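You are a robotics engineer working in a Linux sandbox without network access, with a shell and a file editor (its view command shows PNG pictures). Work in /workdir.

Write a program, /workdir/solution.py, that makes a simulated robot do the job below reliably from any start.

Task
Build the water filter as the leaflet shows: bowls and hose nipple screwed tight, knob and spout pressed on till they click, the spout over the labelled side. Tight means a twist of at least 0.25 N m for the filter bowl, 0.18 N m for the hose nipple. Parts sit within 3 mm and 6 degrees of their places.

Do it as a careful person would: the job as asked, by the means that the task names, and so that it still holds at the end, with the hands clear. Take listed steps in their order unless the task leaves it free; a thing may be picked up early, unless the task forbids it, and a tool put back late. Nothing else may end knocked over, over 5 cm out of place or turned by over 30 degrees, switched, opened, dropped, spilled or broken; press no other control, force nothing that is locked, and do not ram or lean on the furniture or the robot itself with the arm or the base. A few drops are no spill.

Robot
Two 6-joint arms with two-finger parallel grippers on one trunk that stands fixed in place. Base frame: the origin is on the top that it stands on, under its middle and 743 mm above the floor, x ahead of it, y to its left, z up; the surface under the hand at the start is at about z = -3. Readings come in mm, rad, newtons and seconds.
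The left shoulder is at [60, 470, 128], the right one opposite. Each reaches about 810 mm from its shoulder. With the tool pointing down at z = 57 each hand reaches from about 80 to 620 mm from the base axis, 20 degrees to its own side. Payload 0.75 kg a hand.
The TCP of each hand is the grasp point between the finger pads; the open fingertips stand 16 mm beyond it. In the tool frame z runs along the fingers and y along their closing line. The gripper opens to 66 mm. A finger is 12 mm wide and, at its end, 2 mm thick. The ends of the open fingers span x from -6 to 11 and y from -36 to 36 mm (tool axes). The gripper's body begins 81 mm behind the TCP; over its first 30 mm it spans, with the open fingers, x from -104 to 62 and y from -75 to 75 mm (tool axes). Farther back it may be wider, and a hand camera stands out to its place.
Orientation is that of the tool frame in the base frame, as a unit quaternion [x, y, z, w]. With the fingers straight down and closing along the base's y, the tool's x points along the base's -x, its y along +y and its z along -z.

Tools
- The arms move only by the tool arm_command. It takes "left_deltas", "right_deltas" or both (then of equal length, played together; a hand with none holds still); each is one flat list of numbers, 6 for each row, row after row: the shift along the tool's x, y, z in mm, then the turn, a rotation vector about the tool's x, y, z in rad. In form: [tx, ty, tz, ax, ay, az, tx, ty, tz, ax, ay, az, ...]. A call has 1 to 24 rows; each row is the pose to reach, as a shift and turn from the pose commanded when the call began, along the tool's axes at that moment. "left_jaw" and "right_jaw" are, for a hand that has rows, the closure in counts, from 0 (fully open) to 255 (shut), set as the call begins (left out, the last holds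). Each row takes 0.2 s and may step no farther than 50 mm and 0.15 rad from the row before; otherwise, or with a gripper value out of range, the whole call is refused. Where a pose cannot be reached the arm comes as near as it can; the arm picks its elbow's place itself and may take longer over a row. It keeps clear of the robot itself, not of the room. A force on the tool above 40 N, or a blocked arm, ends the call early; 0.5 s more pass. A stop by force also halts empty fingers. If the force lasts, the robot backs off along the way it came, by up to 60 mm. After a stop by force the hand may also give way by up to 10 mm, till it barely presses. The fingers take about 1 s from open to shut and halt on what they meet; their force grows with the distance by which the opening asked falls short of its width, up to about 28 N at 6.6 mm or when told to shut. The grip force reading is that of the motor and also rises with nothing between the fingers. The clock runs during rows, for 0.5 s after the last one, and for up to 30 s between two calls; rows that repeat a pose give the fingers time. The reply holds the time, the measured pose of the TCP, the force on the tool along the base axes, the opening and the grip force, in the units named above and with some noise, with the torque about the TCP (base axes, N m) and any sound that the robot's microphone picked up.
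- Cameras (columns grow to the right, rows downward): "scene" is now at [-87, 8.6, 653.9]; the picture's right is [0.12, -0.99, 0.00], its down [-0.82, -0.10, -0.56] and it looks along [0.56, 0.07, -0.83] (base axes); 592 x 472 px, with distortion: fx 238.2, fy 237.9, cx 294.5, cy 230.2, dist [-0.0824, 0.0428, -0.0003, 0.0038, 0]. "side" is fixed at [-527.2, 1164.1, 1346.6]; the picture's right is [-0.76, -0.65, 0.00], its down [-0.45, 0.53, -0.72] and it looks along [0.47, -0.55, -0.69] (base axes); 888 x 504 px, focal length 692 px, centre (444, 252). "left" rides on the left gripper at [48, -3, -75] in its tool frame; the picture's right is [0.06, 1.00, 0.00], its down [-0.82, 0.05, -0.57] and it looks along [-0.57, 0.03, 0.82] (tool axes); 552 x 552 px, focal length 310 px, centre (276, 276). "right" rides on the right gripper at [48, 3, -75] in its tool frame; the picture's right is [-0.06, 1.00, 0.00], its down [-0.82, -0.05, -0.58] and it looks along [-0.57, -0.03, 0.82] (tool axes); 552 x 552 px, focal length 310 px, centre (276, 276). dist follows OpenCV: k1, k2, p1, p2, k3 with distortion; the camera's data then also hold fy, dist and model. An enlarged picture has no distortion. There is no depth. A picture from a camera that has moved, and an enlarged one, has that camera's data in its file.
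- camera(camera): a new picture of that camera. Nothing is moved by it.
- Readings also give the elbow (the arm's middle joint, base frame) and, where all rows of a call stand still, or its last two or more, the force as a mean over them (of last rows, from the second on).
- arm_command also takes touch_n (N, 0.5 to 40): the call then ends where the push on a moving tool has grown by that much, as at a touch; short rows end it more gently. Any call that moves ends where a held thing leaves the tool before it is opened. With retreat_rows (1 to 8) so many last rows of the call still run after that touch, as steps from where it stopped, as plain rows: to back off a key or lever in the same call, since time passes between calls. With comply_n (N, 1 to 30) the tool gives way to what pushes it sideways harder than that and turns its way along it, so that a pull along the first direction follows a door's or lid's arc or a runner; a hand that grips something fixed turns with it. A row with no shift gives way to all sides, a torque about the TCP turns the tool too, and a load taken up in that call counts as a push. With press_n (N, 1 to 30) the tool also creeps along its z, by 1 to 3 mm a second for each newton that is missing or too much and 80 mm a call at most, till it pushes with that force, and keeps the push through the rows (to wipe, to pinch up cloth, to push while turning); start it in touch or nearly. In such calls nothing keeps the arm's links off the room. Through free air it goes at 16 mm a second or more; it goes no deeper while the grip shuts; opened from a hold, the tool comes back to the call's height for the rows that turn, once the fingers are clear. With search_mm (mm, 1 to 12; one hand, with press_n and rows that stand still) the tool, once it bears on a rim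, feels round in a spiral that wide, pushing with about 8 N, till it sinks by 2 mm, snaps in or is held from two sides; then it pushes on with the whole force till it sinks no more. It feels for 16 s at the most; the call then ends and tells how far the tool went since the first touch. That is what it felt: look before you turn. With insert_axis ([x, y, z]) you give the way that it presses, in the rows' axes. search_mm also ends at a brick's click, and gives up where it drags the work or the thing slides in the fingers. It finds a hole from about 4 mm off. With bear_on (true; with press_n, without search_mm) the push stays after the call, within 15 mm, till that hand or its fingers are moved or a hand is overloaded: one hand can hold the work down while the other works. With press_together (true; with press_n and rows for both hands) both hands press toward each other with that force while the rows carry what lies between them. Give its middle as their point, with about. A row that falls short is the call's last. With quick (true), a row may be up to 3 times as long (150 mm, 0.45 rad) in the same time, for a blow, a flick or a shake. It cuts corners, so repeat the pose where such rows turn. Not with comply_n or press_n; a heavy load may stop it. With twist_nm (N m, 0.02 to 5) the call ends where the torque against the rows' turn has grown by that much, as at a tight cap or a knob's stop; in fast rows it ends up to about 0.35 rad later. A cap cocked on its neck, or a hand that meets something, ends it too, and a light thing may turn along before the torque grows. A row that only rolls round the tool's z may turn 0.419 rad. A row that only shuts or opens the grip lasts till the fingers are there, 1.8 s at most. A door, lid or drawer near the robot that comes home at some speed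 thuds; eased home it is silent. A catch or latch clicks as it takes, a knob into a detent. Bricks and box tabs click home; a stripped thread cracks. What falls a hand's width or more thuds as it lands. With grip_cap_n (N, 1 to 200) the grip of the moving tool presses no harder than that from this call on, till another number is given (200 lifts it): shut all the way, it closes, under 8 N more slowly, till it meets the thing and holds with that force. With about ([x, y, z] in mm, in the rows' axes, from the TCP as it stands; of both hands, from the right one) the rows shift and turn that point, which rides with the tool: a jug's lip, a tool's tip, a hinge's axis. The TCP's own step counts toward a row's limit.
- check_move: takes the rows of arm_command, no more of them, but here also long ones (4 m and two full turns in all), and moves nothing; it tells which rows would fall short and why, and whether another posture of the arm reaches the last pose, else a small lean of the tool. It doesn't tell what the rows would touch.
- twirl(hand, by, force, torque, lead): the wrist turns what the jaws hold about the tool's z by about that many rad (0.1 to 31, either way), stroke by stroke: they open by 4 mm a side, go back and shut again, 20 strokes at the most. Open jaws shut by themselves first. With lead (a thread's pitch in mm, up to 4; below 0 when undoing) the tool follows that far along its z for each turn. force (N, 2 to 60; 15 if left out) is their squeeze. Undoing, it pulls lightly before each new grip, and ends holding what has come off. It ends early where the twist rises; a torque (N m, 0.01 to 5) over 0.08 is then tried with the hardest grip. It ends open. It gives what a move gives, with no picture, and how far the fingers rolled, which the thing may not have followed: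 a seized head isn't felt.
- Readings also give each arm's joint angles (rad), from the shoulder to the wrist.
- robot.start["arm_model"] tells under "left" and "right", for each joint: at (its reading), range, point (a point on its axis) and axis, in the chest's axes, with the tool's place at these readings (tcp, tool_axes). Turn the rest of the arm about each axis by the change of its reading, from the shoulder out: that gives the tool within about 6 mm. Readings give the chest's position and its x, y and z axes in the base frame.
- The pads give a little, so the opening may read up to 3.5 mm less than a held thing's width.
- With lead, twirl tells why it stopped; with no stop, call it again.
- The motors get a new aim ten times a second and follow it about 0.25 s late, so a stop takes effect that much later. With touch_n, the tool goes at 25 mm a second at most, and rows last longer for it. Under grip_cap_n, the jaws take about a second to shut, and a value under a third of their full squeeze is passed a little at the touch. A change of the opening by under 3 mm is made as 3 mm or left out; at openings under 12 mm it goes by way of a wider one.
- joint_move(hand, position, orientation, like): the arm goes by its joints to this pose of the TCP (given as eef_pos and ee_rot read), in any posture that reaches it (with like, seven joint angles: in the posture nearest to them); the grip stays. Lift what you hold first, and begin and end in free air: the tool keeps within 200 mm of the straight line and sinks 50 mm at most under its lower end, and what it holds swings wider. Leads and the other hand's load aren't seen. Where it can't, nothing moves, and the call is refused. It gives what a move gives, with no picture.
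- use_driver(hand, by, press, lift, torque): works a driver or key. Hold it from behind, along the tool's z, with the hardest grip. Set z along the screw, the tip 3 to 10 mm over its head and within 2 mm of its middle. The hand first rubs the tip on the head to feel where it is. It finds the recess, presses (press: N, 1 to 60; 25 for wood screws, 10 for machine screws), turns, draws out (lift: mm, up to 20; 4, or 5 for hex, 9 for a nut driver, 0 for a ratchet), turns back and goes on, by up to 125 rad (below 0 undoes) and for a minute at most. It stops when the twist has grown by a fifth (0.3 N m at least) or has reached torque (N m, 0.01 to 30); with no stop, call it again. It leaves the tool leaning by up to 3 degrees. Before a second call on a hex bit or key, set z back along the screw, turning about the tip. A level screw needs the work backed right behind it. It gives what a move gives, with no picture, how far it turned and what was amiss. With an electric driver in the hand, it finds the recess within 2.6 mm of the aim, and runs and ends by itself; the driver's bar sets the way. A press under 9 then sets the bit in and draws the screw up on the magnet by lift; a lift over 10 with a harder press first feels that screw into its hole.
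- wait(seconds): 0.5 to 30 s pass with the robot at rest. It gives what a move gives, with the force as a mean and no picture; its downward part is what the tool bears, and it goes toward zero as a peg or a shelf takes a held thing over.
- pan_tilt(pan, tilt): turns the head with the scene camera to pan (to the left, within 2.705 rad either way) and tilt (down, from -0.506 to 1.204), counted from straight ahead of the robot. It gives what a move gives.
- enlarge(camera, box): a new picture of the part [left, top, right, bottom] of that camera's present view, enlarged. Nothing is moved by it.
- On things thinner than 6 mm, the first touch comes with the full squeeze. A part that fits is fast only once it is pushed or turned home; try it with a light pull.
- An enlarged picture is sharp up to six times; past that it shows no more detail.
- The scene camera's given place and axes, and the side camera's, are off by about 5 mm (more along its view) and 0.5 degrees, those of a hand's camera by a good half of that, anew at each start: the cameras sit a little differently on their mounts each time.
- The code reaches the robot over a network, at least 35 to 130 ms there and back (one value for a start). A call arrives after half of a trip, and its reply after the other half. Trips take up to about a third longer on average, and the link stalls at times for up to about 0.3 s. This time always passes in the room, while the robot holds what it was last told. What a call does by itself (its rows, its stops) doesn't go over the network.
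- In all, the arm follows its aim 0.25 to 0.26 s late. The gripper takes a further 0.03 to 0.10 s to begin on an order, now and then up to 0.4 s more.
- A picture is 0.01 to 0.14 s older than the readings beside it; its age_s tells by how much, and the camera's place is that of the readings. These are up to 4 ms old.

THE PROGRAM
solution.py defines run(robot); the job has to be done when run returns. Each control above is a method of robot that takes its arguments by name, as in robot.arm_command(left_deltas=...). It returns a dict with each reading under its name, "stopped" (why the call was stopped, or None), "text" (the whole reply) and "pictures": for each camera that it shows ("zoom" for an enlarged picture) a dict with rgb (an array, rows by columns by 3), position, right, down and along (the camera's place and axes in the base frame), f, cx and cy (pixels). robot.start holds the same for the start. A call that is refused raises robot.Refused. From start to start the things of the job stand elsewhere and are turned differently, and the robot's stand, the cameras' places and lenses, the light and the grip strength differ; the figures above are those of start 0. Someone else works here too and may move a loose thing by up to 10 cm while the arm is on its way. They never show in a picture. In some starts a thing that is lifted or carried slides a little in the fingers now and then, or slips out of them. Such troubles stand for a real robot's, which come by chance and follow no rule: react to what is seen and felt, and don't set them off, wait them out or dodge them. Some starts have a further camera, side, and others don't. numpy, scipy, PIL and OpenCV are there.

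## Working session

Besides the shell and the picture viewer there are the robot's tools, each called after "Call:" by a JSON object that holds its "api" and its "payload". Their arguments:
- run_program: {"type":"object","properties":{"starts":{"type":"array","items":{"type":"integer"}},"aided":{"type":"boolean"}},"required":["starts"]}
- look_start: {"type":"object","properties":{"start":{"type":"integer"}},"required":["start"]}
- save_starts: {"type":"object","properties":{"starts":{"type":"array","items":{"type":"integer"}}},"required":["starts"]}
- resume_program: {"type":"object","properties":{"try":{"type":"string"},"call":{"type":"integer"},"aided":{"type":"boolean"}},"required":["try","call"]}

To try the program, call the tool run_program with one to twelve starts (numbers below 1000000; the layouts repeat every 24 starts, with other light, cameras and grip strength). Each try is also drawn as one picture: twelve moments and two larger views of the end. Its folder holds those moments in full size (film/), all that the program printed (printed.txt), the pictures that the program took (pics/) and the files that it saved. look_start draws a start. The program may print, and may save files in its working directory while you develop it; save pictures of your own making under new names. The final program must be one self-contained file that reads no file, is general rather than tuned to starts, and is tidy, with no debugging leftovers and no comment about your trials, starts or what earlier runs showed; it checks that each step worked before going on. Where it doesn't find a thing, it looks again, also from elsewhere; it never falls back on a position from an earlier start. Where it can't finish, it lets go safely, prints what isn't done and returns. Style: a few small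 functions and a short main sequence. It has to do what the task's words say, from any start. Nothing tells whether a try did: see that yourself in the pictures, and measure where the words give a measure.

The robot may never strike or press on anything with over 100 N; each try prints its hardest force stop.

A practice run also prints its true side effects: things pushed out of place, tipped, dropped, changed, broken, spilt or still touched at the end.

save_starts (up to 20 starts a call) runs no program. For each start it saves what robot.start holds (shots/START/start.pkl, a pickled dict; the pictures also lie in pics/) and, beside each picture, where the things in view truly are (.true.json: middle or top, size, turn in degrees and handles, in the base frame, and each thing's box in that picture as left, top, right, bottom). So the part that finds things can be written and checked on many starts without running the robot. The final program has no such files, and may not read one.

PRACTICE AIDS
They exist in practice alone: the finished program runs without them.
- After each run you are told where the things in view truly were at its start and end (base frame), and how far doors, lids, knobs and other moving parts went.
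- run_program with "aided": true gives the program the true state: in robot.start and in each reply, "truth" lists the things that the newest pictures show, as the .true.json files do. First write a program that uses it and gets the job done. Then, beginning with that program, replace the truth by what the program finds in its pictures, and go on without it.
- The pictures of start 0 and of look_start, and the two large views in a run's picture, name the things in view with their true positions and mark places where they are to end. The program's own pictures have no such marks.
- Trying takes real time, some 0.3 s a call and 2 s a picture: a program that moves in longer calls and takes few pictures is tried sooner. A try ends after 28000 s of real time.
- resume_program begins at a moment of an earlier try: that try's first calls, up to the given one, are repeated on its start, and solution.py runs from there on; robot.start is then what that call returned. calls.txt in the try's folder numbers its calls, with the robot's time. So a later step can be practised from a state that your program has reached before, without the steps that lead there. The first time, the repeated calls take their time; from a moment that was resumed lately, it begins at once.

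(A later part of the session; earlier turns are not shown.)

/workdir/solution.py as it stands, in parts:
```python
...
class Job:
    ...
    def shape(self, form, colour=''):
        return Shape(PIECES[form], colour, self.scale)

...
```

Call:
{"api": "resume_program", "payload": {"try": "037_start168", "call": 120}}

```text
start 168: the program ran to its end; ended at 668 s after 143 calls; force stops 0; side effects: none; picture: runs/039_start168/film.png
truly, at the start (base frame, mm): rubber seal middle [242.0, 575.0, 16.0], turned -91.0 degrees; sediment cartridge middle [477.0, 290.0, 50.0], turned -60.0 degrees; end plug middle [95.0, -93.0, 11.0], turned -56.0 degrees; rubber seal middle [241.0, 495.0, 16.0], turned -91.0 degrees; carbon cartridge middle [475.0, 401.0, 50.0], turned -105.0 degrees; end plug middle [423.0, -52.0, 11.0], turned -90.0 degrees; rubber seal middle [239.0, 414.0, 16.0], turned -91.0 degrees; clay cartridge middle [412.0, 197.0, 50.0], turned -95.0 degrees; end plug middle [290.0, -177.0, 11.0], turned -107.0 degrees; inlet sieve middle [418.0, 310.0, 12.0], turned -73.0 degrees; filter bowl middle [416.0, 57.0, 72.0], turned -60.0 degrees; filter bowl middle [510.0, -7.0, 72.0], turned -99.0 degrees; filter bowl middle [425.0, -155.0, 72.0], turned -55.0 degrees; hose nipple middle [345.0, 463.0, 21.0], turned -108.0 degrees; filter tap knob middle [119.0, -180.0, 9.0], turned -65.0 degrees; filter spout middle [307.0, -303.0, 107.0], turned -87.0 degrees
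truly, at the end (base frame, mm): rubber seal middle [242.0, 575.0, 16.0], turned -91.0 degrees; sediment cartridge middle [306.0, 204.0, 89.0], turned -80.0 degrees; end plug middle [95.0, -93.0, 11.0], turned -56.0 degrees; rubber seal middle [241.0, 495.0, 16.0], turned -91.0 degrees; carbon cartridge middle [299.0, 105.0, 89.0], turned 34.0 degrees; end plug middle [423.0, -52.0, 11.0], turned -90.0 degrees; rubber seal middle [239.0, 414.0, 16.0], turned -91.0 degrees; clay cartridge middle [292.0, 2.0, 89.0], turned -122.0 degrees; end plug middle [290.0, -177.0, 11.0], turned -107.0 degrees; inlet sieve middle [418.0, 310.0, 12.0], turned -73.0 degrees; filter bowl middle [416.0, 57.0, 72.0], turned -60.0 degrees; filter bowl middle [510.0, -7.0, 72.0], turned -99.0 degrees; filter bowl middle [425.0, -155.0, 72.0], turned -55.0 degrees; hose nipple middle [345.0, 463.0, 21.0], turned -108.0 degrees; filter tap knob middle [119.0, -180.0, 9.0], turned -65.0 degrees; filter spout middle [307.0, -303.0, 107.0], turned -87.0 degrees
Setback: no carbon cartridge is in sight.
Setback: no carbon cartridge is in sight.
The filter is built.
real 1047 s, cpu 768, 226 MB
```

```bash
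cd /workdir && rm -rf tmp/src_run040 && cp -r src tmp/src_run040 && ./build.sh && python dev/lint.py && cat src/a_core.py && sed -n 255,362p src/d_move.py; grep -n "open(\|pickle\|DEV\|truth" solution.py
```

```text
unused {'_'}
unused methods []
1957 lines; longer than 120: []
"""Builds the water filter with two arms.

The filter head is the yardstick: both arms and all cameras are calibrated on it, and every part
is then found, taken, measured in the hand, fitted and checked by matching outlines to pictures.
Lengths are in mm, angles in rad, and poses are 4 x 4 matrices.
"""
import itertools
import re
from dataclasses import dataclass

import cv2
import numpy as np
from numpy.linalg import inv, norm
from scipy.sparse.csgraph import dijkstra
from scipy.spatial.transform import Rotation

X, Y, Z = range(3)
DEG = np.pi / 180
RANDOM = np.random.default_rng(0)


class Trouble(Exception):
    """A step did not work."""


# ------------------------------------------------------------------ poses and fitting

def to_pose(vector):
    """The pose(s) for a shift followed by a rotation vector."""
    vector = np.asarray(vector, float)
    pose = np.tile(np.eye(4), vector.shape[:-1] + (1, 1))
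    turns = Rotation.from_rotvec(vector[..., 3:].reshape(-1, 3)).as_matrix()
    pose[..., :3, :3] = turns.reshape(vector.shape[:-1] + (3, 3))
    pose[..., :3, 3] = vector[..., :3]
    return pose


def to_vector(pose):
    turns = Rotation.from_matrix(pose[..., :3, :3].reshape(-1, 3, 3)).as_rotvec()
    return np.concatenate([pose[..., :3, 3], turns.reshape(pose.shape[:-2] + (3,))], -1)


def shift(x=0.0, y=0.0, z=0.0):
    offset = np.stack(np.broadcast_arrays(x, y, z), -1)
    pose = np.tile(np.eye(4), offset.shape[:-1] + (1, 1))
    pose[..., :3, 3] = offset
    return pose


def spin(axis, angle):
    pose = np.tile(np.eye(4), np.shape(angle) + (1, 1))
    a, b = (axis + 1) % 3, (axis + 2) % 3
    pose[..., a, a] = pose[..., b, b] = np.cos(angle)
    pose[..., b, a], pose[..., a, b] = np.sin(angle), -np.sin(angle)
    return pose


def apply(pose, points):
    """The points (n x 3) carried by the pose(s)."""
    return points @ np.swapaxes(pose[..., :3, :3], -1, -2) + pose[..., None, :3, 3]


def origin(pose):
    return pose[..., :3, 3]


def lean(pose):
    """The angle between a pose's z axis and the vertical."""
    return np.arccos(np.clip(pose[..., 2, 2], -1, 1))


def unit(vectors):
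    return vectors / (norm(vectors, axis=-1, keepdims=True) + 1e-9)


def righted(pose, up=(0, 0, 1)):
    """The pose(s), turned on the spot so that their own direction `up` is vertical."""
    vertical = pose[..., 2, :3]
    turn = unit(np.cross(up, vertical)) * np.arccos(np.clip(vertical @ up, -1, 1))[..., None]
    return pose @ to_pose(np.concatenate([np.zeros_like(turn), turn], -1))


def best(entries):
    """The one of some (score, ...) entries that has the highest score."""
    return max(entries, key=lambda entry: entry[0])


def jacobian(function, x, step=1e-4):
    value = function(x)
    return np.stack([function(x + d) - value for d in step * np.eye(len(x))], -1) / step


def solve(misses, x, outlier, rounds=3):
    """Robust least squares for unknowns of unit spread; misses over `outlier` count less."""
    for _ in range(rounds):
        miss, slope = misses(x), jacobian(misses, x)
        weighted = slope.T / (1 + (miss / outlier) ** 2)
        x = x - np.linalg.solve(weighted @ slope + np.eye(len(x)), weighted @ miss + x)
    return x


# ------------------------------------------------------------------ the arms' kinematics

LOWEST = np.array([-2.2, -1.7, 0.42, -2.0, 0.3, -2.97])
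HIGHEST = np.array([2.2, 1.15, 2.95, 2.0, 2.12, 2.97])
SOFTNESS = np.array([0, 0.16, 0.18, 0.2, 0.6, 0]) * DEG  # per N m
ELBOW_OFFSET, LINK, HAND_LENGTH = 59.55, 300.0, 199.7


def frames(q):
    """Elbow, wrist and tool poses, seen from the shoulder, for joint angles q."""
    q = np.moveaxis(q, -1, 0)
    elbow = spin(Z, q[0]) @ spin(Y, q[1]) @ shift(ELBOW_OFFSET, 0, LINK) @ spin(Y, q[2])
    wrist = elbow @ shift(z=LINK) @ spin(Z, q[3]) @ spin(Y, q[4])
    return elbow, wrist, wrist @ spin(Z, q[5]) @ shift(z=HAND_LENGTH)


def joint_angles(tool):
    """The joint angles for tool pose(s) seen from the shoulder; out of reach, the arm is straight."""
    x, y, z = np.moveaxis(origin(tool) - HAND_LENGTH * tool[..., :3, 2], -1, 0)
    upper, skew = np.hypot(ELBOW_OFFSET, LINK), np.arctan2(ELBOW_OFFSET, LINK)
    cosine = (x * x + y * y + z * z - upper ** 2 - LINK ** 2) / (2 * upper * LINK)
    bend = np.arccos(np.clip(cosine, -1, 1))
    swing = np.arctan2(y, x)
    pitch = np.arctan2(np.hypot(x, y), z) - np.arctan2(LINK * np.sin(bend), upper + LINK * np.cos(bend))
    hand = spin(Y, -pitch - bend) @ spin(Z, -swing) @ tool
    return np.stack([swing, pitch - skew, bend + skew, np.arctan2(hand[..., 1, 2], hand[..., 0, 2]),
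                     lean(hand), np.arctan2(hand[..., 2, 1], -hand[..., 2, 0])], -1)


def sag(q, load=0.0):
    """How far the soft joints give way to the arm's weight and to a load, in N, at the tool."""
    def energy(angles):
        return 1e-3 * np.dot([8.4, 8.4, 3.3 + load], [frame[2, 3] for frame in frames(angles)])
    return -jacobian(energy, q) * SOFTNESS


@dataclass
class Solid:
    """A prism about the z axis of its pose: a rectangle of half sizes `half`, grown by `radius`."""
    pose: np.ndarray
    radius: float
    bottom: float
    top: float
    half: tuple = (0, 0)

    def distance(self, points):
        local = (points - origin(self.pose)) @ self.pose[:3, :3]
        x, y = abs(local[..., 0]) - self.half[0], abs(local[..., 1]) - self.half[1]
        side = np.hypot(np.maximum(x, 0), np.maximum(y, 0)) + np.minimum(np.maximum(x, y), 0) - self.radius
        over = np.maximum(local[..., 2] - self.top, self.bottom - local[..., 2])
        return np.hypot(np.maximum(side, 0), np.maximum(over, 0)) + np.minimum(np.maximum(side, over), 0)


def clearances(arm, q, opening, solids, load=NO_LOAD):
    """How far hand, forearm and load keep from each solid at each q; the very fingertips may touch."""
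    tips = [np.c_[finger_section(opening, back) * [1, side, 1], np.full(4, min(back / 3 - 4, 3))]
            for back in (0, 6, 13, 22, 33, 45, 58, 72) for side in (1, -1)]
    balls = np.vstack([*tips, HAND_BALLS, load])
    elbow, _, tool = arm.links(q)
    points = np.concatenate([apply(tool, balls[:, :3]), apply(elbow, np.outer(np.arange(50, 300, 50), [0, 0, 1]))], -2)
    radii = np.r_[balls[:, 3], np.full(5, 40)]
    room = np.full(q.shape[:-1] + (len(solids),), 80.0)
    for k, solid in enumerate(solids):
        near = solid.distance(origin(tool) - 60 * tool[..., :3, 2]) < 290
        if near.any():
            room[near, k] = (solid.distance(points[near]) - radii).min(-1)
    return room


def reachable(q):
    return ((q > LOWEST) & (q < HIGHEST)).all(-1)


def waypoints(arm, ends, up):
    """Postures to go by between two others: over and behind both, and high between them."""
    between = ends[0] + np.clip(RANDOM.uniform(-0.5, 1.5, (300, 1)), 0, 1) * (ends[1] - ends[0])
    aside = RANDOM.normal(size=(2, 300)) * RANDOM.uniform(0, 100, 300)
    tools = arm.tool(between) if up is None else righted(arm.tool(between), up)
    high = arm.angles(shift(*aside, RANDOM.uniform(10, 280, 300)) @ tools)
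    back, up = np.mgrid[0:121:40, 0:161:40].reshape(2, -1)[:, 1:, None]
    exits = arm.angles(shift(z=up) @ arm.tool(ends) @ shift(z=-back)).reshape(-1, 6)
    stops = np.vstack([exits, high[abs(high - between)[:, 5] < 1.5], np.where([1, 0, 0, 0, 0, 1], ends, arm.PARKED)])
    return stops[reachable(stops)]


def route(arm, goal, solids, opening, load=NO_LOAD, up=None, berth=BERTH):
    """A clear way to the goal, as joint angles, and the room along it; `up` (tool axes) is kept from tipping."""
    ends = np.array([arm.q, goal])
    end_room, end_tools = clearances(arm, ends, opening, solids, load) - 2, arm.tool(ends)

    def length(a, b):
        return norm((b - a) * [450, 450, 350, 220, 220, 120], axis=-1)

    def leg(a, b, step):
        return np.linspace(a, b, int(length(a, b) / step) + 3)

    def clear(q):
        tools = arm.tool(q)
        needed = np.min(end_room + berth / 110 * norm(origin(tools[:, None] - end_tools), axis=2, keepdims=True), 1)
        fine = (clearances(arm, q, opening, solids, load) >= np.minimum(needed, berth)).all(1)
        if up is not None:
            fine &= np.arccos(0.999 * tools[:, 2, :3] @ up) < np.arccos(0.999 * end_tools[:, 2, :3] @ up).max() + 0.35
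        return fine

    stops = waypoints(arm, ends, up)
    stops = np.vstack([ends, stops[clear(stops)]])
    lengths, checked = length(stops[:, None], stops) + 60, set()
    for _ in range(400):
        onward = dijkstra(lengths, indices=1, return_predecessors=True)[1]
        if onward[0] < 0:
            break
        way = [0]
        while way[-1] != 1:
            a, b = way[-1], onward[way[-1]]
            if (a, b) not in checked and not clear(leg(stops[a], stops[b], 14)).all():
                lengths[a, b] = lengths[b, a] = np.inf
                break
            checked.add((a, b))
            way.append(b)
        else:
            path = np.vstack([leg(a, b, 6) for a, b in zip(stops[way], stops[way[1:]])])
            return path, clearances(arm, path, opening, solids, load).min(1)
    if berth > 4:
        return route(arm, goal, solids, opening, load, up if berth > 8 else None, berth / 2)
    raise Trouble(f'the {arm.name} arm finds no clear way')


def strain(arm, tools, opening, solids):
    """What each row of tool poses costs the arm as a straight move: infinite if it can't be done."""
    q = arm.angles(tools)
    fine = reachable(q).all(1) & (np.ptp(q[..., 5], axis=1) < 1)
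    costs = np.full(len(q), np.inf)
    if fine.any():
        q = q[fine]
        room = clearances(arm, q, opening, solids).min(1)
        awkward = (4 * np.maximum(0.9 - q[..., 2], 0) + 0.5 * abs(q[..., 3]) + 3 * np.maximum(0.8 - q[..., 4], 0)
                   + 0.12 * abs(q[..., 5]) + 3 * np.maximum(abs(q[..., 5]) - 2.6, 0))
        tight = (np.maximum(14 - room, 0) ** 2 / 25 + 5 * np.maximum(1 - room, 0)).sum(1)
        costs[fine] = np.where(room.min(1) > -1.5, awkward.max(1) + tight, np.inf)
    return costs
```

Call:
{"api": "run_program", "payload": {"starts": [216,217,218,219,220,221,222,223,224,225,226,227]}}

```text
start 216: the program ran to its end; ended at 1360 s after 911 calls; force stops 0; side effects: none; picture: runs/040_start216/film.png
truly, at the start (base frame, mm): rubber seal middle [242.0, 575.0, 16.0], turned -91.0 degrees; sediment cartridge middle [477.0, 290.0, 50.0], turned -60.0 degrees; end plug middle [95.0, -93.0, 11.0], turned -56.0 degrees; rubber seal middle [241.0, 495.0, 16.0], turned -91.0 degrees; carbon cartridge middle [475.0, 401.0, 50.0], turned -105.0 degrees; end plug middle [423.0, -52.0, 11.0], turned -90.0 degrees; rubber seal middle [239.0, 414.0, 16.0], turned -91.0 degrees; clay cartridge middle [412.0, 197.0, 50.0], turned -95.0 degrees; end plug middle [290.0, -177.0, 11.0], turned -107.0 degrees; inlet sieve middle [418.0, 310.0, 12.0], turned -73.0 degrees; filter bowl middle [416.0, 57.0, 72.0], turned -60.0 degrees; filter bowl middle [510.0, -7.0, 72.0], turned -99.0 degrees; filter bowl middle [425.0, -155.0, 72.0], turned -55.0 degrees; hose nipple middle [345.0, 463.0, 21.0], turned -108.0 degrees; filter tap knob middle [119.0, -180.0, 9.0], turned -65.0 degrees; filter spout middle [307.0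, -303.0, 107.0], turned -87.0 degrees
truly, at the end (base frame, mm): rubber seal middle [304.0, 205.0, 38.0], turned 40.0 degrees; sediment cartridge middle [305.0, 204.0, 89.0], turned -84.0 degrees; end plug middle [304.0, 204.0, 144.0], turned -16.0 degrees; rubber seal middle [291.0, 4.0, 38.0], turned -155.0 degrees; carbon cartridge middle [298.0, 104.0, 89.0], turned -154.0 degrees; end plug middle [292.0, 4.0, 145.0], turned -92.0 degrees; rubber seal middle [298.0, 105.0, 38.0], turned -157.0 degrees; clay cartridge middle [292.0, 3.0, 89.0], turned -113.0 degrees; end plug middle [298.0, 104.0, 144.0], turned -36.0 degrees; inlet sieve middle [311.0, 287.0, 56.0], turned -79.0 degrees; filter bowl middle [305.0, 204.0, 114.0], turned -97.0 degrees; filter bowl middle [299.0, 104.0, 114.0], turned -168.0 degrees; filter bowl middle [292.0, 3.0, 114.0], turned -79.0 degrees; hose nipple middle [311.0, 287.0, 71.0], turned -113.0 degrees; filter tap knob middle [313.0, -86.0, 57.0], turned -175.0 degrees; filter spout middle [220.0, -79.0, 127.0], turned -95.0 degrees
Setback: the left arm was stopped: stopped in row 6 (left hand): the held thing left the tool; the commanded pose is now the measured one.
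The filter is built.

start 217: the program ran to its end; ended at 1416 s after 998 calls; force stops 1, the hardest at 40 N; side effects: none; picture: runs/040_start217/film.png
truly, at the start (base frame, mm): rubber seal middle [204.0, 449.0, 16.0], turned -101.0 degrees; sediment cartridge middle [445.0, 196.0, 50.0], turned -84.0 degrees; end plug middle [158.0, -170.0, 12.0], turned -129.0 degrees; rubber seal middle [190.0, 378.0, 16.0], turned -101.0 degrees; carbon cartridge middle [434.0, 345.0, 50.0], turned -87.0 degrees; end plug middle [171.0, -258.0, 12.0], turned -122.0 degrees; rubber seal middle [176.0, 307.0, 16.0], turned -101.0 degrees; clay cartridge middle [437.0, 90.0, 50.0], turned -63.0 degrees; end plug middle [332.0, -246.0, 12.0], turned -93.0 degrees; inlet sieve middle [339.0, 311.0, 13.0], turned -97.0 degrees; filter bowl middle [411.0, -118.0, 70.0], turned -98.0 degrees; filter bowl middle [531.0, -155.0, 70.0], turned -95.0 degrees; filter bowl middle [416.0, -238.0, 70.0], turned -122.0 degrees; hose nipple middle [461.0, 280.0, 21.0], turned -61.0 degrees; filter tap knob middle [298.0, -308.0, 10.0], turned -69.0 degrees; filter spout middle [378.0, -430.0, 104.0], turned -102.0 degrees
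truly, at the end (base frame, mm): rubber seal middle [283.0, -84.0, 37.0], turned 79.0 degrees; sediment cartridge middle [287.0, 107.0, 86.0], turned -99.0 degrees; end plug middle [287.0, 106.0, 140.0], turned -112.0 degrees; rubber seal middle [286.0, 10.0, 37.0], turned 167.0 degrees; carbon cartridge middle [285.0, 11.0, 86.0], turned -132.0 degrees; end plug middle [285.0, 11.0, 140.0], turned -62.0 degrees; rubber seal middle [287.0, 108.0, 37.0], turned 33.0 degrees; clay cartridge middle [282.0, -86.0, 86.0], turned -93.0 degrees; end plug middle [282.0, -86.0, 140.0], turned 87.0 degrees; inlet sieve middle [289.0, 186.0, 55.0], turned -127.0 degrees; filter bowl middle [287.0, 107.0, 111.0], turned -4.0 degrees; filter bowl middle [285.0, 11.0, 111.0], turned 60.0 degrees; filter bowl middle [283.0, -86.0, 111.0], turned 32.0 degrees; hose nipple middle [289.0, 187.0, 70.0], turned 155.0 degrees; filter tap knob middle [307.0, -170.0, 56.0], turned -130.0 degrees; filter spout middle [218.0, -168.0, 123.0], turned -92.0 degrees
The filter is built.

start 218: the program ran to its end; ended at 1524 s after 1016 calls; force stops 1, the hardest at 40 N; side effects: none; picture: runs/040_start218/film.png
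truly, at the start (base frame, mm): rubber seal middle [151.0, 343.0, 9.0], turned -62.0 degrees; sediment cartridge middle [403.0, 149.0, 41.0], turned -92.0 degrees; end plug middle [119.0, -352.0, 4.0], turned -120.0 degrees; rubber seal middle [185.0, 279.0, 9.0], turned -62.0 degrees; carbon cartridge middle [396.0, 238.0, 41.0], turned -92.0 degrees; end plug middle [204.0, -365.0, 4.0], turned -105.0 degrees; rubber seal middle [219.0, 215.0, 9.0], turned -62.0 degrees; clay cartridge middle [393.0, -13.0, 41.0], turned -86.0 degrees; end plug middle [395.0, -277.0, 4.0], turned -83.0 degrees; inlet sieve middle [364.0, 96.0, 5.0], turned -93.0 degrees; filter bowl middle [471.0, -164.0, 61.0], turned -76.0 degrees; filter bowl middle [481.0, -270.0, 61.0], turned -101.0 degrees; filter bowl middle [448.0, -369.0, 61.0], turned -83.0 degrees; hose nipple middle [332.0, 251.0, 14.0], turned -80.0 degrees; filter tap knob middle [270.0, -449.0, 3.0], turned -120.0 degrees; filter spout middle [257.0, -550.0, 93.0], turned -65.0 degrees
truly, at the end (base frame, mm): rubber seal middle [278.0, -172.0, 29.0], turned -167.0 degrees; sediment cartridge middle [275.0, 13.0, 76.0], turned -121.0 degrees; end plug middle [276.0, -173.0, 128.0], turned -134.0 degrees; rubber seal middle [274.0, -79.0, 29.0], turned 162.0 degrees; carbon cartridge middle [276.0, -79.0, 76.0], turned -121.0 degrees; end plug middle [274.0, 13.0, 128.0], turned 150.0 degrees; rubber seal middle [275.0, 13.0, 29.0], turned -168.0 degrees; clay cartridge middle [276.0, -173.0, 76.0], turned -86.0 degrees; end plug middle [276.0, -79.0, 128.0], turned 22.0 degrees; inlet sieve middle [274.0, 89.0, 46.0], turned -168.0 degrees; filter bowl middle [275.0, 13.0, 100.0], turned -177.0 degrees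; filter bowl middle [276.0, -172.0, 100.0], turned -173.0 degrees; filter bowl middle [275.0, -79.0, 100.0], turned -140.0 degrees; hose nipple middle [274.0, 90.0, 60.0], turned -25.0 degrees; filter tap knob middle [301.0, -252.0, 47.0], turned -166.0 degrees; filter spout middle [216.0, -253.0, 111.0], turned -90.0 degrees
The filter is built.

start 219: the program ran to its end; ended at 1351 s after 898 calls; force stops 0; side effects: none; picture: runs/040_start219/film.png
truly, at the start (base frame, mm): rubber seal middle [196.0, 560.0, 18.0], turned -76.0 degrees; sediment cartridge middle [423.0, 387.0, 51.0], turned -93.0 degrees; end plug middle [103.0, -75.0, 12.0], turned -71.0 degrees; rubber seal middle [213.0, 492.0, 18.0], turned -76.0 degrees; carbon cartridge middle [415.0, 459.0, 51.0], turned -85.0 degrees; end plug middle [203.0, -160.0, 12.0], turned -102.0 degrees; rubber seal middle [230.0, 423.0, 18.0], turned -76.0 degrees; clay cartridge middle [398.0, 150.0, 51.0], turned -119.0 degrees; end plug middle [291.0, -197.0, 12.0], turned -97.0 degrees; inlet sieve middle [295.0, 365.0, 13.0], turned -88.0 degrees; filter bowl middle [400.0, -20.0, 72.0], turned -87.0 degrees; filter bowl middle [432.0, -125.0, 72.0], turned -97.0 degrees; filter bowl middle [447.0, -216.0, 72.0], turned -103.0 degrees; hose nipple middle [322.0, 449.0, 22.0], turned -62.0 degrees; filter tap knob middle [208.0, -226.0, 10.0], turned -65.0 degrees; filter spout middle [381.0, -302.0, 106.0], turned -127.0 degrees
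truly, at the end (base frame, mm): rubber seal middle [285.0, 104.0, 38.0], turned -170.0 degrees; sediment cartridge middle [288.0, 202.0, 88.0], turned -96.0 degrees; end plug middle [287.0, 202.0, 143.0], turned -44.0 degrees; rubber seal middle [278.0, 4.0, 38.0], turned 176.0 degrees; carbon cartridge middle [283.0, 103.0, 88.0], turned -134.0 degrees; end plug middle [282.0, 104.0, 143.0], turned -76.0 degrees; rubber seal middle [287.0, 201.0, 38.0], turned -140.0 degrees; clay cartridge middle [279.0, 5.0, 88.0], turned -153.0 degrees; end plug middle [278.0, 5.0, 143.0], turned -40.0 degrees; inlet sieve middle [292.0, 283.0, 57.0], turned -108.0 degrees; filter bowl middle [288.0, 202.0, 113.0], turned -124.0 degrees; filter bowl middle [283.0, 104.0, 113.0], turned -74.0 degrees; filter bowl middle [278.0, 5.0, 113.0], turned -110.0 degrees; hose nipple middle [292.0, 283.0, 71.0], turned -150.0 degrees; filter tap knob middle [300.0, -82.0, 57.0], turned -173.0 degrees; filter spout middle [210.0, -76.0, 125.0], turned -95.0 degrees
Setback: the knob is not where it was.
The filter is built.

start 220: the program ran to its end; ended at 1400 s after 942 calls; force stops 0; side effects: none; picture: runs/040_start220/film.png
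truly, at the start (base frame, mm): rubber seal middle [266.0, 589.0, 16.0], turned -93.0 degrees; sediment cartridge middle [481.0, 284.0, 52.0], turned -56.0 degrees; end plug middle [81.0, -110.0, 12.0], turned -65.0 degrees; rubber seal middle [262.0, 510.0, 16.0], turned -93.0 degrees; carbon cartridge middle [480.0, 373.0, 52.0], turned -67.0 degrees; end plug middle [172.0, -151.0, 12.0], turned -121.0 degrees; rubber seal middle [258.0, 432.0, 16.0], turned -93.0 degrees; clay cartridge middle [398.0, 233.0, 52.0], turned -97.0 degrees; end plug middle [401.0, -176.0, 12.0], turned -85.0 degrees; inlet sieve middle [416.0, 338.0, 13.0], turned -73.0 degrees; filter bowl middle [469.0, 46.0, 73.0], turned -117.0 degrees; filter bowl middle [445.0, -96.0, 73.0], turned -68.0 degrees; filter bowl middle [495.0, -191.0, 73.0], turned -87.0 degrees; hose nipple middle [405.0, 434.0, 22.0], turned -92.0 degrees; filter tap knob middle [245.0, -200.0, 10.0], turned -102.0 degrees; filter spout middle [322.0, -333.0, 109.0], turned -121.0 degrees
truly, at the end (base frame, mm): rubber seal middle [284.0, 217.0, 39.0], turned 44.0 degrees; sediment cartridge middle [286.0, 218.0, 90.0], turned -86.0 degrees; end plug middle [285.0, 218.0, 147.0], turned -20.0 degrees; rubber seal middle [286.0, 116.0, 39.0], turned -153.0 degrees; carbon cartridge middle [286.0, 117.0, 90.0], turned -111.0 degrees; end plug middle [286.0, 117.0, 147.0], turned -106.0 degrees; rubber seal middle [287.0, 14.0, 39.0], turned -152.0 degrees; clay cartridge middle [286.0, 16.0, 90.0], turned -129.0 degrees; end plug middle [286.0, 16.0, 147.0], turned -25.0 degrees; inlet sieve middle [285.0, 301.0, 58.0], turned -104.0 degrees; filter bowl middle [285.0, 218.0, 116.0], turned -119.0 degrees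; filter bowl middle [286.0, 117.0, 116.0], turned -41.0 degrees; filter bowl middle [286.0, 15.0, 116.0], turned -104.0 degrees; hose nipple middle [285.0, 302.0, 73.0], turned 48.0 degrees; filter tap knob middle [313.0, -73.0, 58.0], turned -177.0 degrees; filter spout middle [219.0, -73.0, 129.0], turned -91.0 degrees
Setback: the left arm was stopped: stopped in row 5 (left hand): the held thing left the tool; the commanded pose is now the measured one.
The filter is built.

start 221: the program ran to its end; ended at 1285 s after 882 calls; force stops 0; side effects: none; picture: runs/040_start221/film.png
truly, at the start (base frame, mm): rubber seal middle [208.0, 581.0, 15.0], turned -93.0 degrees; sediment cartridge middle [404.0, 409.0, 45.0], turned -94.0 degrees; end plug middle [149.0, 26.0, 9.0], turned -112.0 degrees; rubber seal middle [205.0, 506.0, 15.0], turned -93.0 degrees; carbon cartridge middle [421.0, 491.0, 45.0], turned -101.0 degrees; end plug middle [236.0, -157.0, 9.0], turned -98.0 degrees; rubber seal middle [201.0, 431.0, 15.0], turned -93.0 degrees; clay cartridge middle [408.0, 276.0, 45.0], turned -70.0 degrees; end plug middle [281.0, -88.0, 9.0], turned -94.0 degrees; inlet sieve middle [394.0, 356.0, 10.0], turned -79.0 degrees; filter bowl middle [384.0, 133.0, 64.0], turned -93.0 degrees; filter bowl middle [425.0, -22.0, 64.0], turned -116.0 degrees; filter bowl middle [516.0, -32.0, 64.0], turned -86.0 degrees; hose nipple middle [354.0, 501.0, 18.0], turned -66.0 degrees; filter tap knob middle [296.0, -163.0, 7.0], turned -53.0 degrees; filter spout middle [289.0, -279.0, 96.0], turned -62.0 degrees
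truly, at the end (base frame, mm): rubber seal middle [266.0, 247.0, 33.0], turned -137.0 degrees; sediment cartridge middle [265.0, 246.0, 79.0], turned -124.0 degrees; end plug middle [265.0, 246.0, 130.0], turned -82.0 degrees; rubber seal middle [266.0, 64.0, 33.0], turned -167.0 degrees; carbon cartridge middle [265.0, 154.0, 79.0], turned -161.0 degrees; end plug middle [266.0, 64.0, 130.0], turned -143.0 degrees; rubber seal middle [266.0, 157.0, 33.0], turned -154.0 degrees; clay cartridge middle [266.0, 63.0, 79.0], turned -102.0 degrees; end plug middle [266.0, 154.0, 130.0], turned -64.0 degrees; inlet sieve middle [265.0, 322.0, 50.0], turned -4.0 degrees; filter bowl middle [265.0, 247.0, 103.0], turned -166.0 degrees; filter bowl middle [266.0, 155.0, 103.0], turned 171.0 degrees; filter bowl middle [266.0, 63.0, 103.0], turned -130.0 degrees; hose nipple middle [265.0, 322.0, 64.0], turned 52.0 degrees; filter tap knob middle [291.0, -15.0, 51.0], turned -129.0 degrees; filter spout middle [207.0, -15.0, 114.0], turned -92.0 degrees
Setback: the left arm was stopped: stopped in row 5 (left hand): the held thing left the tool; the commanded pose is now the measured one.
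The filter is built.

start 222: the program ran to its end; ended at 1274 s after 868 calls; force stops 0; side effects: none; picture: runs/040_start222/film.png
truly, at the start (base frame, mm): rubber seal middle [269.0, 526.0, 12.0], turned -121.0 degrees; sediment cartridge middle [414.0, 328.0, 43.0], turned -99.0 degrees; end plug middle [160.0, -138.0, 6.0], turned -92.0 degrees; rubber seal middle [233.0, 465.0, 12.0], turned -121.0 degrees; carbon cartridge middle [473.0, 444.0, 43.0], turned -92.0 degrees; end plug middle [166.0, -77.0, 6.0], turned -64.0 degrees; rubber seal middle [196.0, 405.0, 12.0], turned -121.0 degrees; clay cartridge middle [418.0, 265.0, 43.0], turned -92.0 degrees; end plug middle [378.0, -71.0, 6.0], turned -126.0 degrees; inlet sieve middle [382.0, 413.0, 7.0], turned -65.0 degrees; filter bowl middle [447.0, 48.0, 63.0], turned -88.0 degrees; filter bowl middle [476.0, -43.0, 63.0], turned -90.0 degrees; filter bowl middle [480.0, -135.0, 63.0], turned -111.0 degrees; hose nipple middle [355.0, 474.0, 16.0], turned -105.0 degrees; filter tap knob middle [222.0, -200.0, 5.0], turned -100.0 degrees; filter spout middle [208.0, -292.0, 96.0], turned -100.0 degrees
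truly, at the end (base frame, mm): rubber seal middle [303.0, 224.0, 31.0], turned -141.0 degrees; sediment cartridge middle [303.0, 223.0, 79.0], turned -104.0 degrees; end plug middle [294.0, 130.0, 131.0], turned -82.0 degrees; rubber seal middle [294.0, 132.0, 31.0], turned -140.0 degrees; carbon cartridge middle [294.0, 130.0, 79.0], turned -141.0 degrees; end plug middle [303.0, 223.0, 131.0], turned -24.0 degrees; rubber seal middle [285.0, 37.0, 31.0], turned -141.0 degrees; clay cartridge middle [287.0, 37.0, 79.0], turned -127.0 degrees; end plug middle [287.0, 37.0, 131.0], turned -41.0 degrees; inlet sieve middle [309.0, 300.0, 49.0], turned -86.0 degrees; filter bowl middle [302.0, 224.0, 103.0], turned -47.0 degrees; filter bowl middle [294.0, 131.0, 103.0], turned -95.0 degrees; filter bowl middle [286.0, 37.0, 103.0], turned -55.0 degrees; hose nipple middle [309.0, 301.0, 63.0], turned -43.0 degrees; filter tap knob middle [304.0, -46.0, 49.0], turned 163.0 degrees; filter spout middle [218.0, -38.0, 114.0], turned -96.0 degrees
The filter is built.

start 223: the program ran to its end; ended at 1352 s after 918 calls; force stops 0; side effects: none; picture: runs/040_start223/film.png
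truly, at the start (base frame, mm): rubber seal middle [269.0, 560.0, 9.0], turned -95.0 degrees; sediment cartridge middle [412.0, 349.0, 42.0], turned -121.0 degrees; end plug middle [161.0, -63.0, 4.0], turned -59.0 degrees; rubber seal middle [262.0, 486.0, 9.0], turned -95.0 degrees; carbon cartridge middle [488.0, 339.0, 42.0], turned -99.0 degrees; end plug middle [397.0, -83.0, 4.0], turned -108.0 degrees; rubber seal middle [255.0, 411.0, 9.0], turned -95.0 degrees; clay cartridge middle [423.0, 253.0, 42.0], turned -108.0 degrees; end plug middle [344.0, -166.0, 4.0], turned -92.0 degrees; inlet sieve middle [345.0, 357.0, 5.0], turned -90.0 degrees; filter bowl middle [477.0, 96.0, 62.0], turned -128.0 degrees; filter bowl middle [477.0, -33.0, 62.0], turned -104.0 degrees; filter bowl middle [457.0, -176.0, 62.0], turned -110.0 degrees; hose nipple middle [372.0, 434.0, 14.0], turned -121.0 degrees; filter tap knob middle [366.0, -219.0, 3.0], turned -84.0 degrees; filter spout middle [324.0, -317.0, 95.0], turned -60.0 degrees
truly, at the end (base frame, mm): rubber seal middle [299.0, 212.0, 30.0], turned -142.0 degrees; sediment cartridge middle [300.0, 213.0, 78.0], turned -149.0 degrees; end plug middle [300.0, 212.0, 130.0], turned -28.0 degrees; rubber seal middle [302.0, 116.0, 30.0], turned -157.0 degrees; carbon cartridge middle [301.0, 118.0, 78.0], turned -127.0 degrees; end plug middle [303.0, 22.0, 130.0], turned -32.0 degrees; rubber seal middle [303.0, 21.0, 30.0], turned -141.0 degrees; clay cartridge middle [303.0, 22.0, 78.0], turned -136.0 degrees; end plug middle [301.0, 118.0, 130.0], turned 29.0 degrees; inlet sieve middle [298.0, 290.0, 47.0], turned 91.0 degrees; filter bowl middle [300.0, 212.0, 102.0], turned 177.0 degrees; filter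 bowl middle [301.0, 117.0, 102.0], turned -129.0 degrees; filter bowl middle [303.0, 22.0, 102.0], turned -135.0 degrees; hose nipple middle [298.0, 290.0, 61.0], turned 159.0 degrees; filter tap knob middle [330.0, -59.0, 48.0], turned -142.0 degrees; filter spout middle [242.0, -60.0, 113.0], turned -90.0 degrees
The filter is built.

start 224: the program ran to its end; ended at 1398 s after 969 calls; force stops 0; side effects: none; picture: runs/040_start224/film.png
truly, at the start (base frame, mm): rubber seal middle [223.0, 563.0, 16.0], turned -85.0 degrees; sediment cartridge middle [378.0, 427.0, 44.0], turned -66.0 degrees; end plug middle [106.0, -34.0, 8.0], turned -66.0 degrees; rubber seal middle [230.0, 487.0, 16.0], turned -85.0 degrees; carbon cartridge middle [372.0, 500.0, 44.0], turned -89.0 degrees; end plug middle [388.0, -105.0, 8.0], turned -109.0 degrees; rubber seal middle [237.0, 411.0, 16.0], turned -85.0 degrees; clay cartridge middle [377.0, 285.0, 44.0], turned -82.0 degrees; end plug middle [295.0, -89.0, 8.0], turned -108.0 degrees; inlet sieve middle [325.0, 451.0, 9.0], turned -99.0 degrees; filter bowl middle [381.0, 123.0, 63.0], turned -101.0 degrees; filter bowl middle [458.0, 6.0, 63.0], turned -118.0 degrees; filter bowl middle [472.0, -117.0, 63.0], turned -53.0 degrees; hose nipple middle [317.0, 498.0, 18.0], turned -91.0 degrees; filter tap knob middle [364.0, -214.0, 7.0], turned -70.0 degrees; filter spout middle [218.0, -289.0, 95.0], turned -58.0 degrees
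truly, at the end (base frame, mm): rubber seal middle [256.0, 249.0, 33.0], turned -125.0 degrees; sediment cartridge middle [256.0, 248.0, 79.0], turned -93.0 degrees; end plug middle [257.0, 247.0, 129.0], turned -62.0 degrees; rubber seal middle [261.0, 157.0, 33.0], turned -141.0 degrees; carbon cartridge middle [262.0, 158.0, 79.0], turned -145.0 degrees; end plug middle [268.0, 67.0, 129.0], turned 15.0 degrees; rubber seal middle [268.0, 67.0, 33.0], turned -110.0 degrees; clay cartridge middle [268.0, 66.0, 79.0], turned -123.0 degrees; end plug middle [262.0, 158.0, 129.0], turned -89.0 degrees; inlet sieve middle [251.0, 323.0, 50.0], turned -5.0 degrees; filter bowl middle [256.0, 248.0, 102.0], turned 88.0 degrees; filter bowl middle [262.0, 158.0, 102.0], turned 56.0 degrees; filter bowl middle [268.0, 67.0, 102.0], turned 137.0 degrees; hose nipple middle [251.0, 323.0, 63.0], turned 56.0 degrees; filter tap knob middle [297.0, -10.0, 50.0], turned -143.0 degrees; filter spout middle [214.0, -15.0, 113.0], turned -88.0 degrees
The filter is built.

start 225: the program ran to its end; ended at 1351 s after 902 calls; force stops 0; side effects: none; picture: runs/040_start225/film.png
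truly, at the start (base frame, mm): rubber seal middle [192.0, 372.0, 12.0], turned -111.0 degrees; sediment cartridge middle [417.0, 161.0, 43.0], turned -84.0 degrees; end plug middle [140.0, -262.0, 6.0], turned -118.0 degrees; rubber seal middle [167.0, 308.0, 12.0], turned -111.0 degrees; carbon cartridge middle [360.0, 293.0, 43.0], turned -80.0 degrees; end plug middle [199.0, -242.0, 6.0], turned -90.0 degrees; rubber seal middle [143.0, 243.0, 12.0], turned -111.0 degrees; clay cartridge middle [416.0, 67.0, 43.0], turned -79.0 degrees; end plug middle [382.0, -284.0, 6.0], turned -108.0 degrees; inlet sieve middle [337.0, 183.0, 7.0], turned -98.0 degrees; filter bowl middle [404.0, -142.0, 62.0], turned -100.0 degrees; filter bowl middle [460.0, -254.0, 62.0], turned -84.0 degrees; filter bowl middle [484.0, -333.0, 62.0], turned -93.0 degrees; hose nipple middle [289.0, 333.0, 16.0], turned -78.0 degrees; filter tap knob middle [131.0, -368.0, 5.0], turned -83.0 degrees; filter spout middle [448.0, -445.0, 94.0], turned -101.0 degrees
truly, at the end (base frame, mm): rubber seal middle [286.0, -137.0, 31.0], turned -12.0 degrees; sediment cartridge middle [265.0, 47.0, 78.0], turned -106.0 degrees; end plug middle [276.0, -45.0, 129.0], turned -125.0 degrees; rubber seal middle [276.0, -45.0, 31.0], turned -164.0 degrees; carbon cartridge middle [276.0, -46.0, 78.0], turned -133.0 degrees; end plug middle [265.0, 47.0, 129.0], turned 158.0 degrees; rubber seal middle [263.0, 46.0, 31.0], turned -151.0 degrees; clay cartridge middle [287.0, -137.0, 78.0], turned -132.0 degrees; end plug middle [287.0, -137.0, 129.0], turned 140.0 degrees; inlet sieve middle [256.0, 121.0, 48.0], turned -106.0 degrees; filter bowl middle [265.0, 47.0, 101.0], turned -152.0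 degrees; filter bowl middle [287.0, -137.0, 101.0], turned -77.0 degrees; filter bowl middle [276.0, -45.0, 101.0], turned -100.0 degrees; hose nipple middle [256.0, 122.0, 62.0], turned -4.0 degrees; filter tap knob middle [321.0, -214.0, 49.0], turned -142.0 degrees; filter spout middle [236.0, -223.0, 113.0], turned -84.0 degrees
The filter is built.

start 226: the program ran to its end; ended at 1471 s after 974 calls; force stops 0; side effects: none; picture: runs/040_start226/film.png
truly, at the start (base frame, mm): rubber seal middle [273.0, 530.0, 11.0], turned -101.0 degrees; sediment cartridge middle [433.0, 330.0, 46.0], turned -106.0 degrees; end plug middle [143.0, -60.0, 7.0], turned -104.0 degrees; rubber seal middle [258.0, 454.0, 11.0], turned -101.0 degrees; carbon cartridge middle [488.0, 393.0, 46.0], turned -104.0 degrees; end plug middle [275.0, -188.0, 7.0], turned -116.0 degrees; rubber seal middle [244.0, 379.0, 11.0], turned -101.0 degrees; clay cartridge middle [437.0, 245.0, 46.0], turned -120.0 degrees; end plug middle [378.0, -194.0, 7.0], turned -78.0 degrees; inlet sieve middle [356.0, 365.0, 8.0], turned -125.0 degrees; filter bowl middle [433.0, 74.0, 68.0], turned -95.0 degrees; filter bowl middle [422.0, -112.0, 68.0], turned -102.0 degrees; filter bowl middle [461.0, -222.0, 68.0], turned -96.0 degrees; hose nipple middle [355.0, 467.0, 17.0], turned -79.0 degrees; filter tap knob middle [139.0, -149.0, 5.0], turned -113.0 degrees; filter spout middle [397.0, -374.0, 103.0], turned -78.0 degrees
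truly, at the end (base frame, mm): rubber seal middle [300.0, -11.0, 34.0], turned -166.0 degrees; sediment cartridge middle [318.0, 187.0, 84.0], turned -142.0 degrees; end plug middle [317.0, 187.0, 140.0], turned -76.0 degrees; rubber seal middle [310.0, 88.0, 34.0], turned -151.0 degrees; carbon cartridge middle [309.0, 89.0, 84.0], turned -154.0 degrees; end plug middle [309.0, 89.0, 140.0], turned 133.0 degrees; rubber seal middle [317.0, 189.0, 34.0], turned -152.0 degrees; clay cartridge middle [300.0, -11.0, 84.0], turned -155.0 degrees; end plug middle [300.0, -11.0, 140.0], turned 19.0 degrees; inlet sieve middle [325.0, 269.0, 52.0], turned -146.0 degrees; filter bowl middle [318.0, 188.0, 110.0], turned -102.0 degrees; filter bowl middle [309.0, 88.0, 110.0], turned -81.0 degrees; filter bowl middle [300.0, -12.0, 110.0], turned -61.0 degrees; hose nipple middle [325.0, 270.0, 67.0], turned 144.0 degrees; filter tap knob middle [319.0, -100.0, 53.0], turned 137.0 degrees; filter spout middle [228.0, -92.0, 122.0], turned -96.0 degrees
Setback: the plug is not where it was.
The filter is built.

start 227: the program ran to its end; ended at 1258 s after 877 calls; force stops 0; side effects: none; picture: runs/040_start227/film.png
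truly, at the start (base frame, mm): rubber seal middle [198.0, 626.0, 11.0], turned -90.0 degrees; sediment cartridge middle [381.0, 399.0, 42.0], turned -85.0 degrees; end plug middle [117.0, -36.0, 6.0], turned -82.0 degrees; rubber seal middle [197.0, 547.0, 11.0], turned -90.0 degrees; carbon cartridge middle [357.0, 505.0, 42.0], turned -104.0 degrees; end plug middle [305.0, -81.0, 6.0], turned -67.0 degrees; rubber seal middle [197.0, 468.0, 11.0], turned -90.0 degrees; clay cartridge middle [402.0, 334.0, 42.0], turned -78.0 degrees; end plug middle [221.0, -116.0, 6.0], turned -104.0 degrees; inlet sieve middle [344.0, 444.0, 7.0], turned -87.0 degrees; filter bowl middle [400.0, 125.0, 62.0], turned -70.0 degrees; filter bowl middle [524.0, 44.0, 62.0], turned -61.0 degrees; filter bowl middle [520.0, -123.0, 62.0], turned -68.0 degrees; hose nipple middle [284.0, 488.0, 15.0], turned -101.0 degrees; filter tap knob middle [297.0, -188.0, 4.0], turned -93.0 degrees; filter spout middle [192.0, -279.0, 94.0], turned -57.0 degrees
truly, at the end (base frame, mm): rubber seal middle [265.0, 264.0, 31.0], turned 50.0 degrees; sediment cartridge middle [265.0, 265.0, 77.0], turned -94.0 degrees; end plug middle [265.0, 264.0, 128.0], turned -46.0 degrees; rubber seal middle [276.0, 173.0, 31.0], turned -128.0 degrees; carbon cartridge middle [274.0, 174.0, 77.0], turned -173.0 degrees; end plug middle [284.0, 81.0, 128.0], turned -62.0 degrees; rubber seal middle [284.0, 83.0, 31.0], turned -145.0 degrees; clay cartridge middle [284.0, 81.0, 77.0], turned -117.0 degrees; end plug middle [275.0, 173.0, 128.0], turned -83.0 degrees; inlet sieve middle [259.0, 341.0, 47.0], turned 53.0 degrees; filter bowl middle [266.0, 265.0, 100.0], turned -5.0 degrees; filter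 bowl middle [275.0, 173.0, 100.0], turned 19.0 degrees; filter bowl middle [284.0, 82.0, 100.0], turned 42.0 degrees; hose nipple middle [258.0, 341.0, 61.0], turned -118.0 degrees; filter tap knob middle [316.0, 5.0, 48.0], turned -12.0 degrees; filter spout middle [232.0, -3.0, 112.0], turned -86.0 degrees
The filter is built.
```

View /workdir/runs/040_start221/film.png

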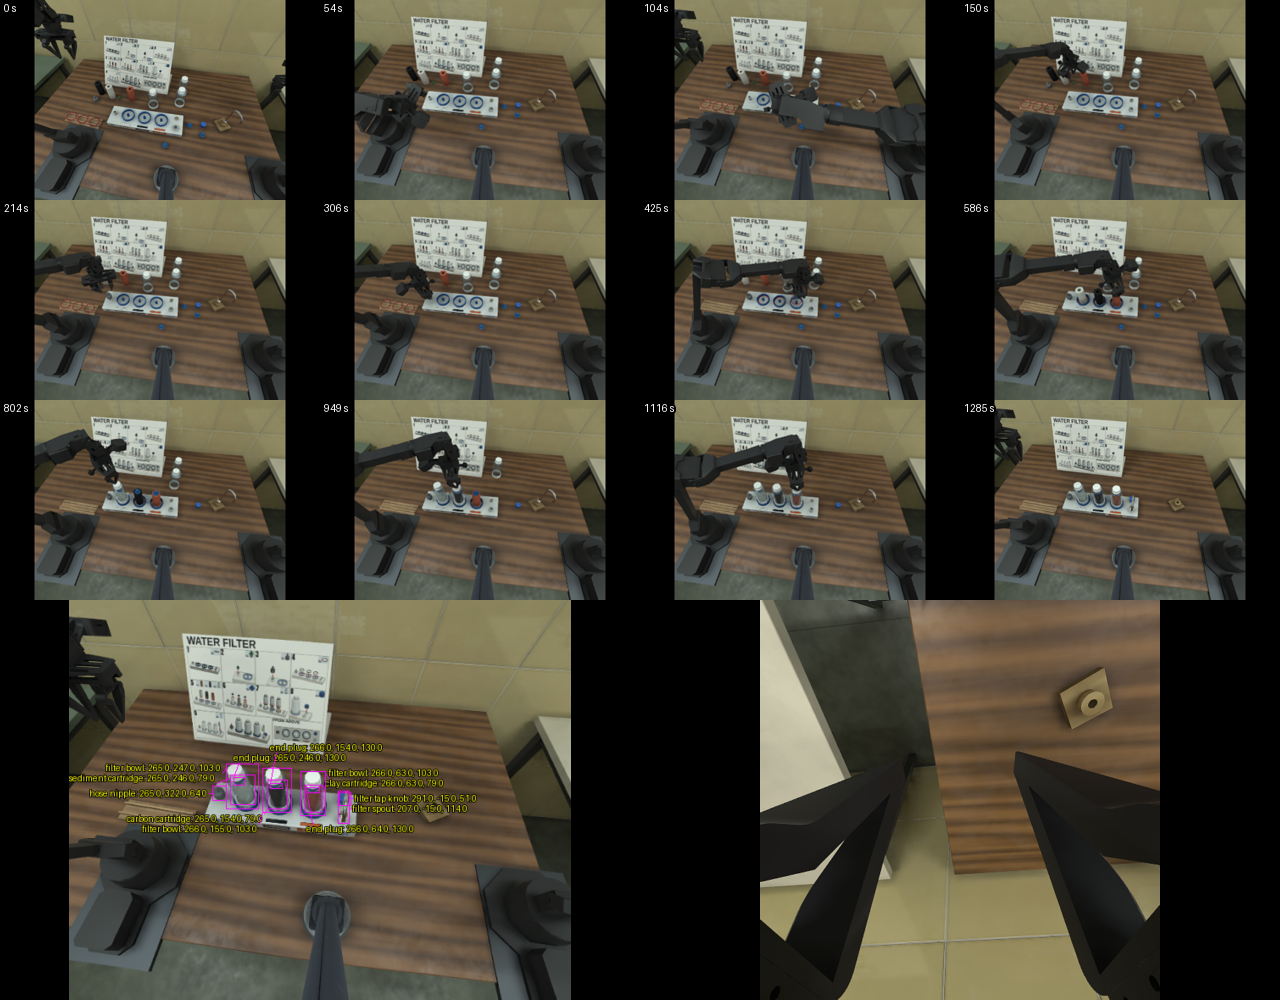

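```bash
cd /workdir; ls runs/040_start217; cmp solution.py runs/040_start217/solution.py && echo same; python - <<'E'
import glob, cv2, numpy as np
ims=[]
for d in sorted(glob.glob('/workdir/runs/040_start*')):
    im=cv2.imread(sorted(glob.glob(d+'/film/*.png'))[-1]); h,w=im.shape[:2]
    c=cv2.resize(im[int(h*.25):int(h*.72), int(w*.2):int(w*.85)],(500,290)); cv2.putText(c,d[-3:],(5,18),0,.6,(0,255,255),2); ims.append(c)
cv2.imwrite('/workdir/tmp/ends40.png',np.vstack([np.hstack(ims[i:i+3]) for i in range(0,12,3)]))
E
```

```text
calls.txt
film
film.png
pics
printed.txt
solution.py
same
```

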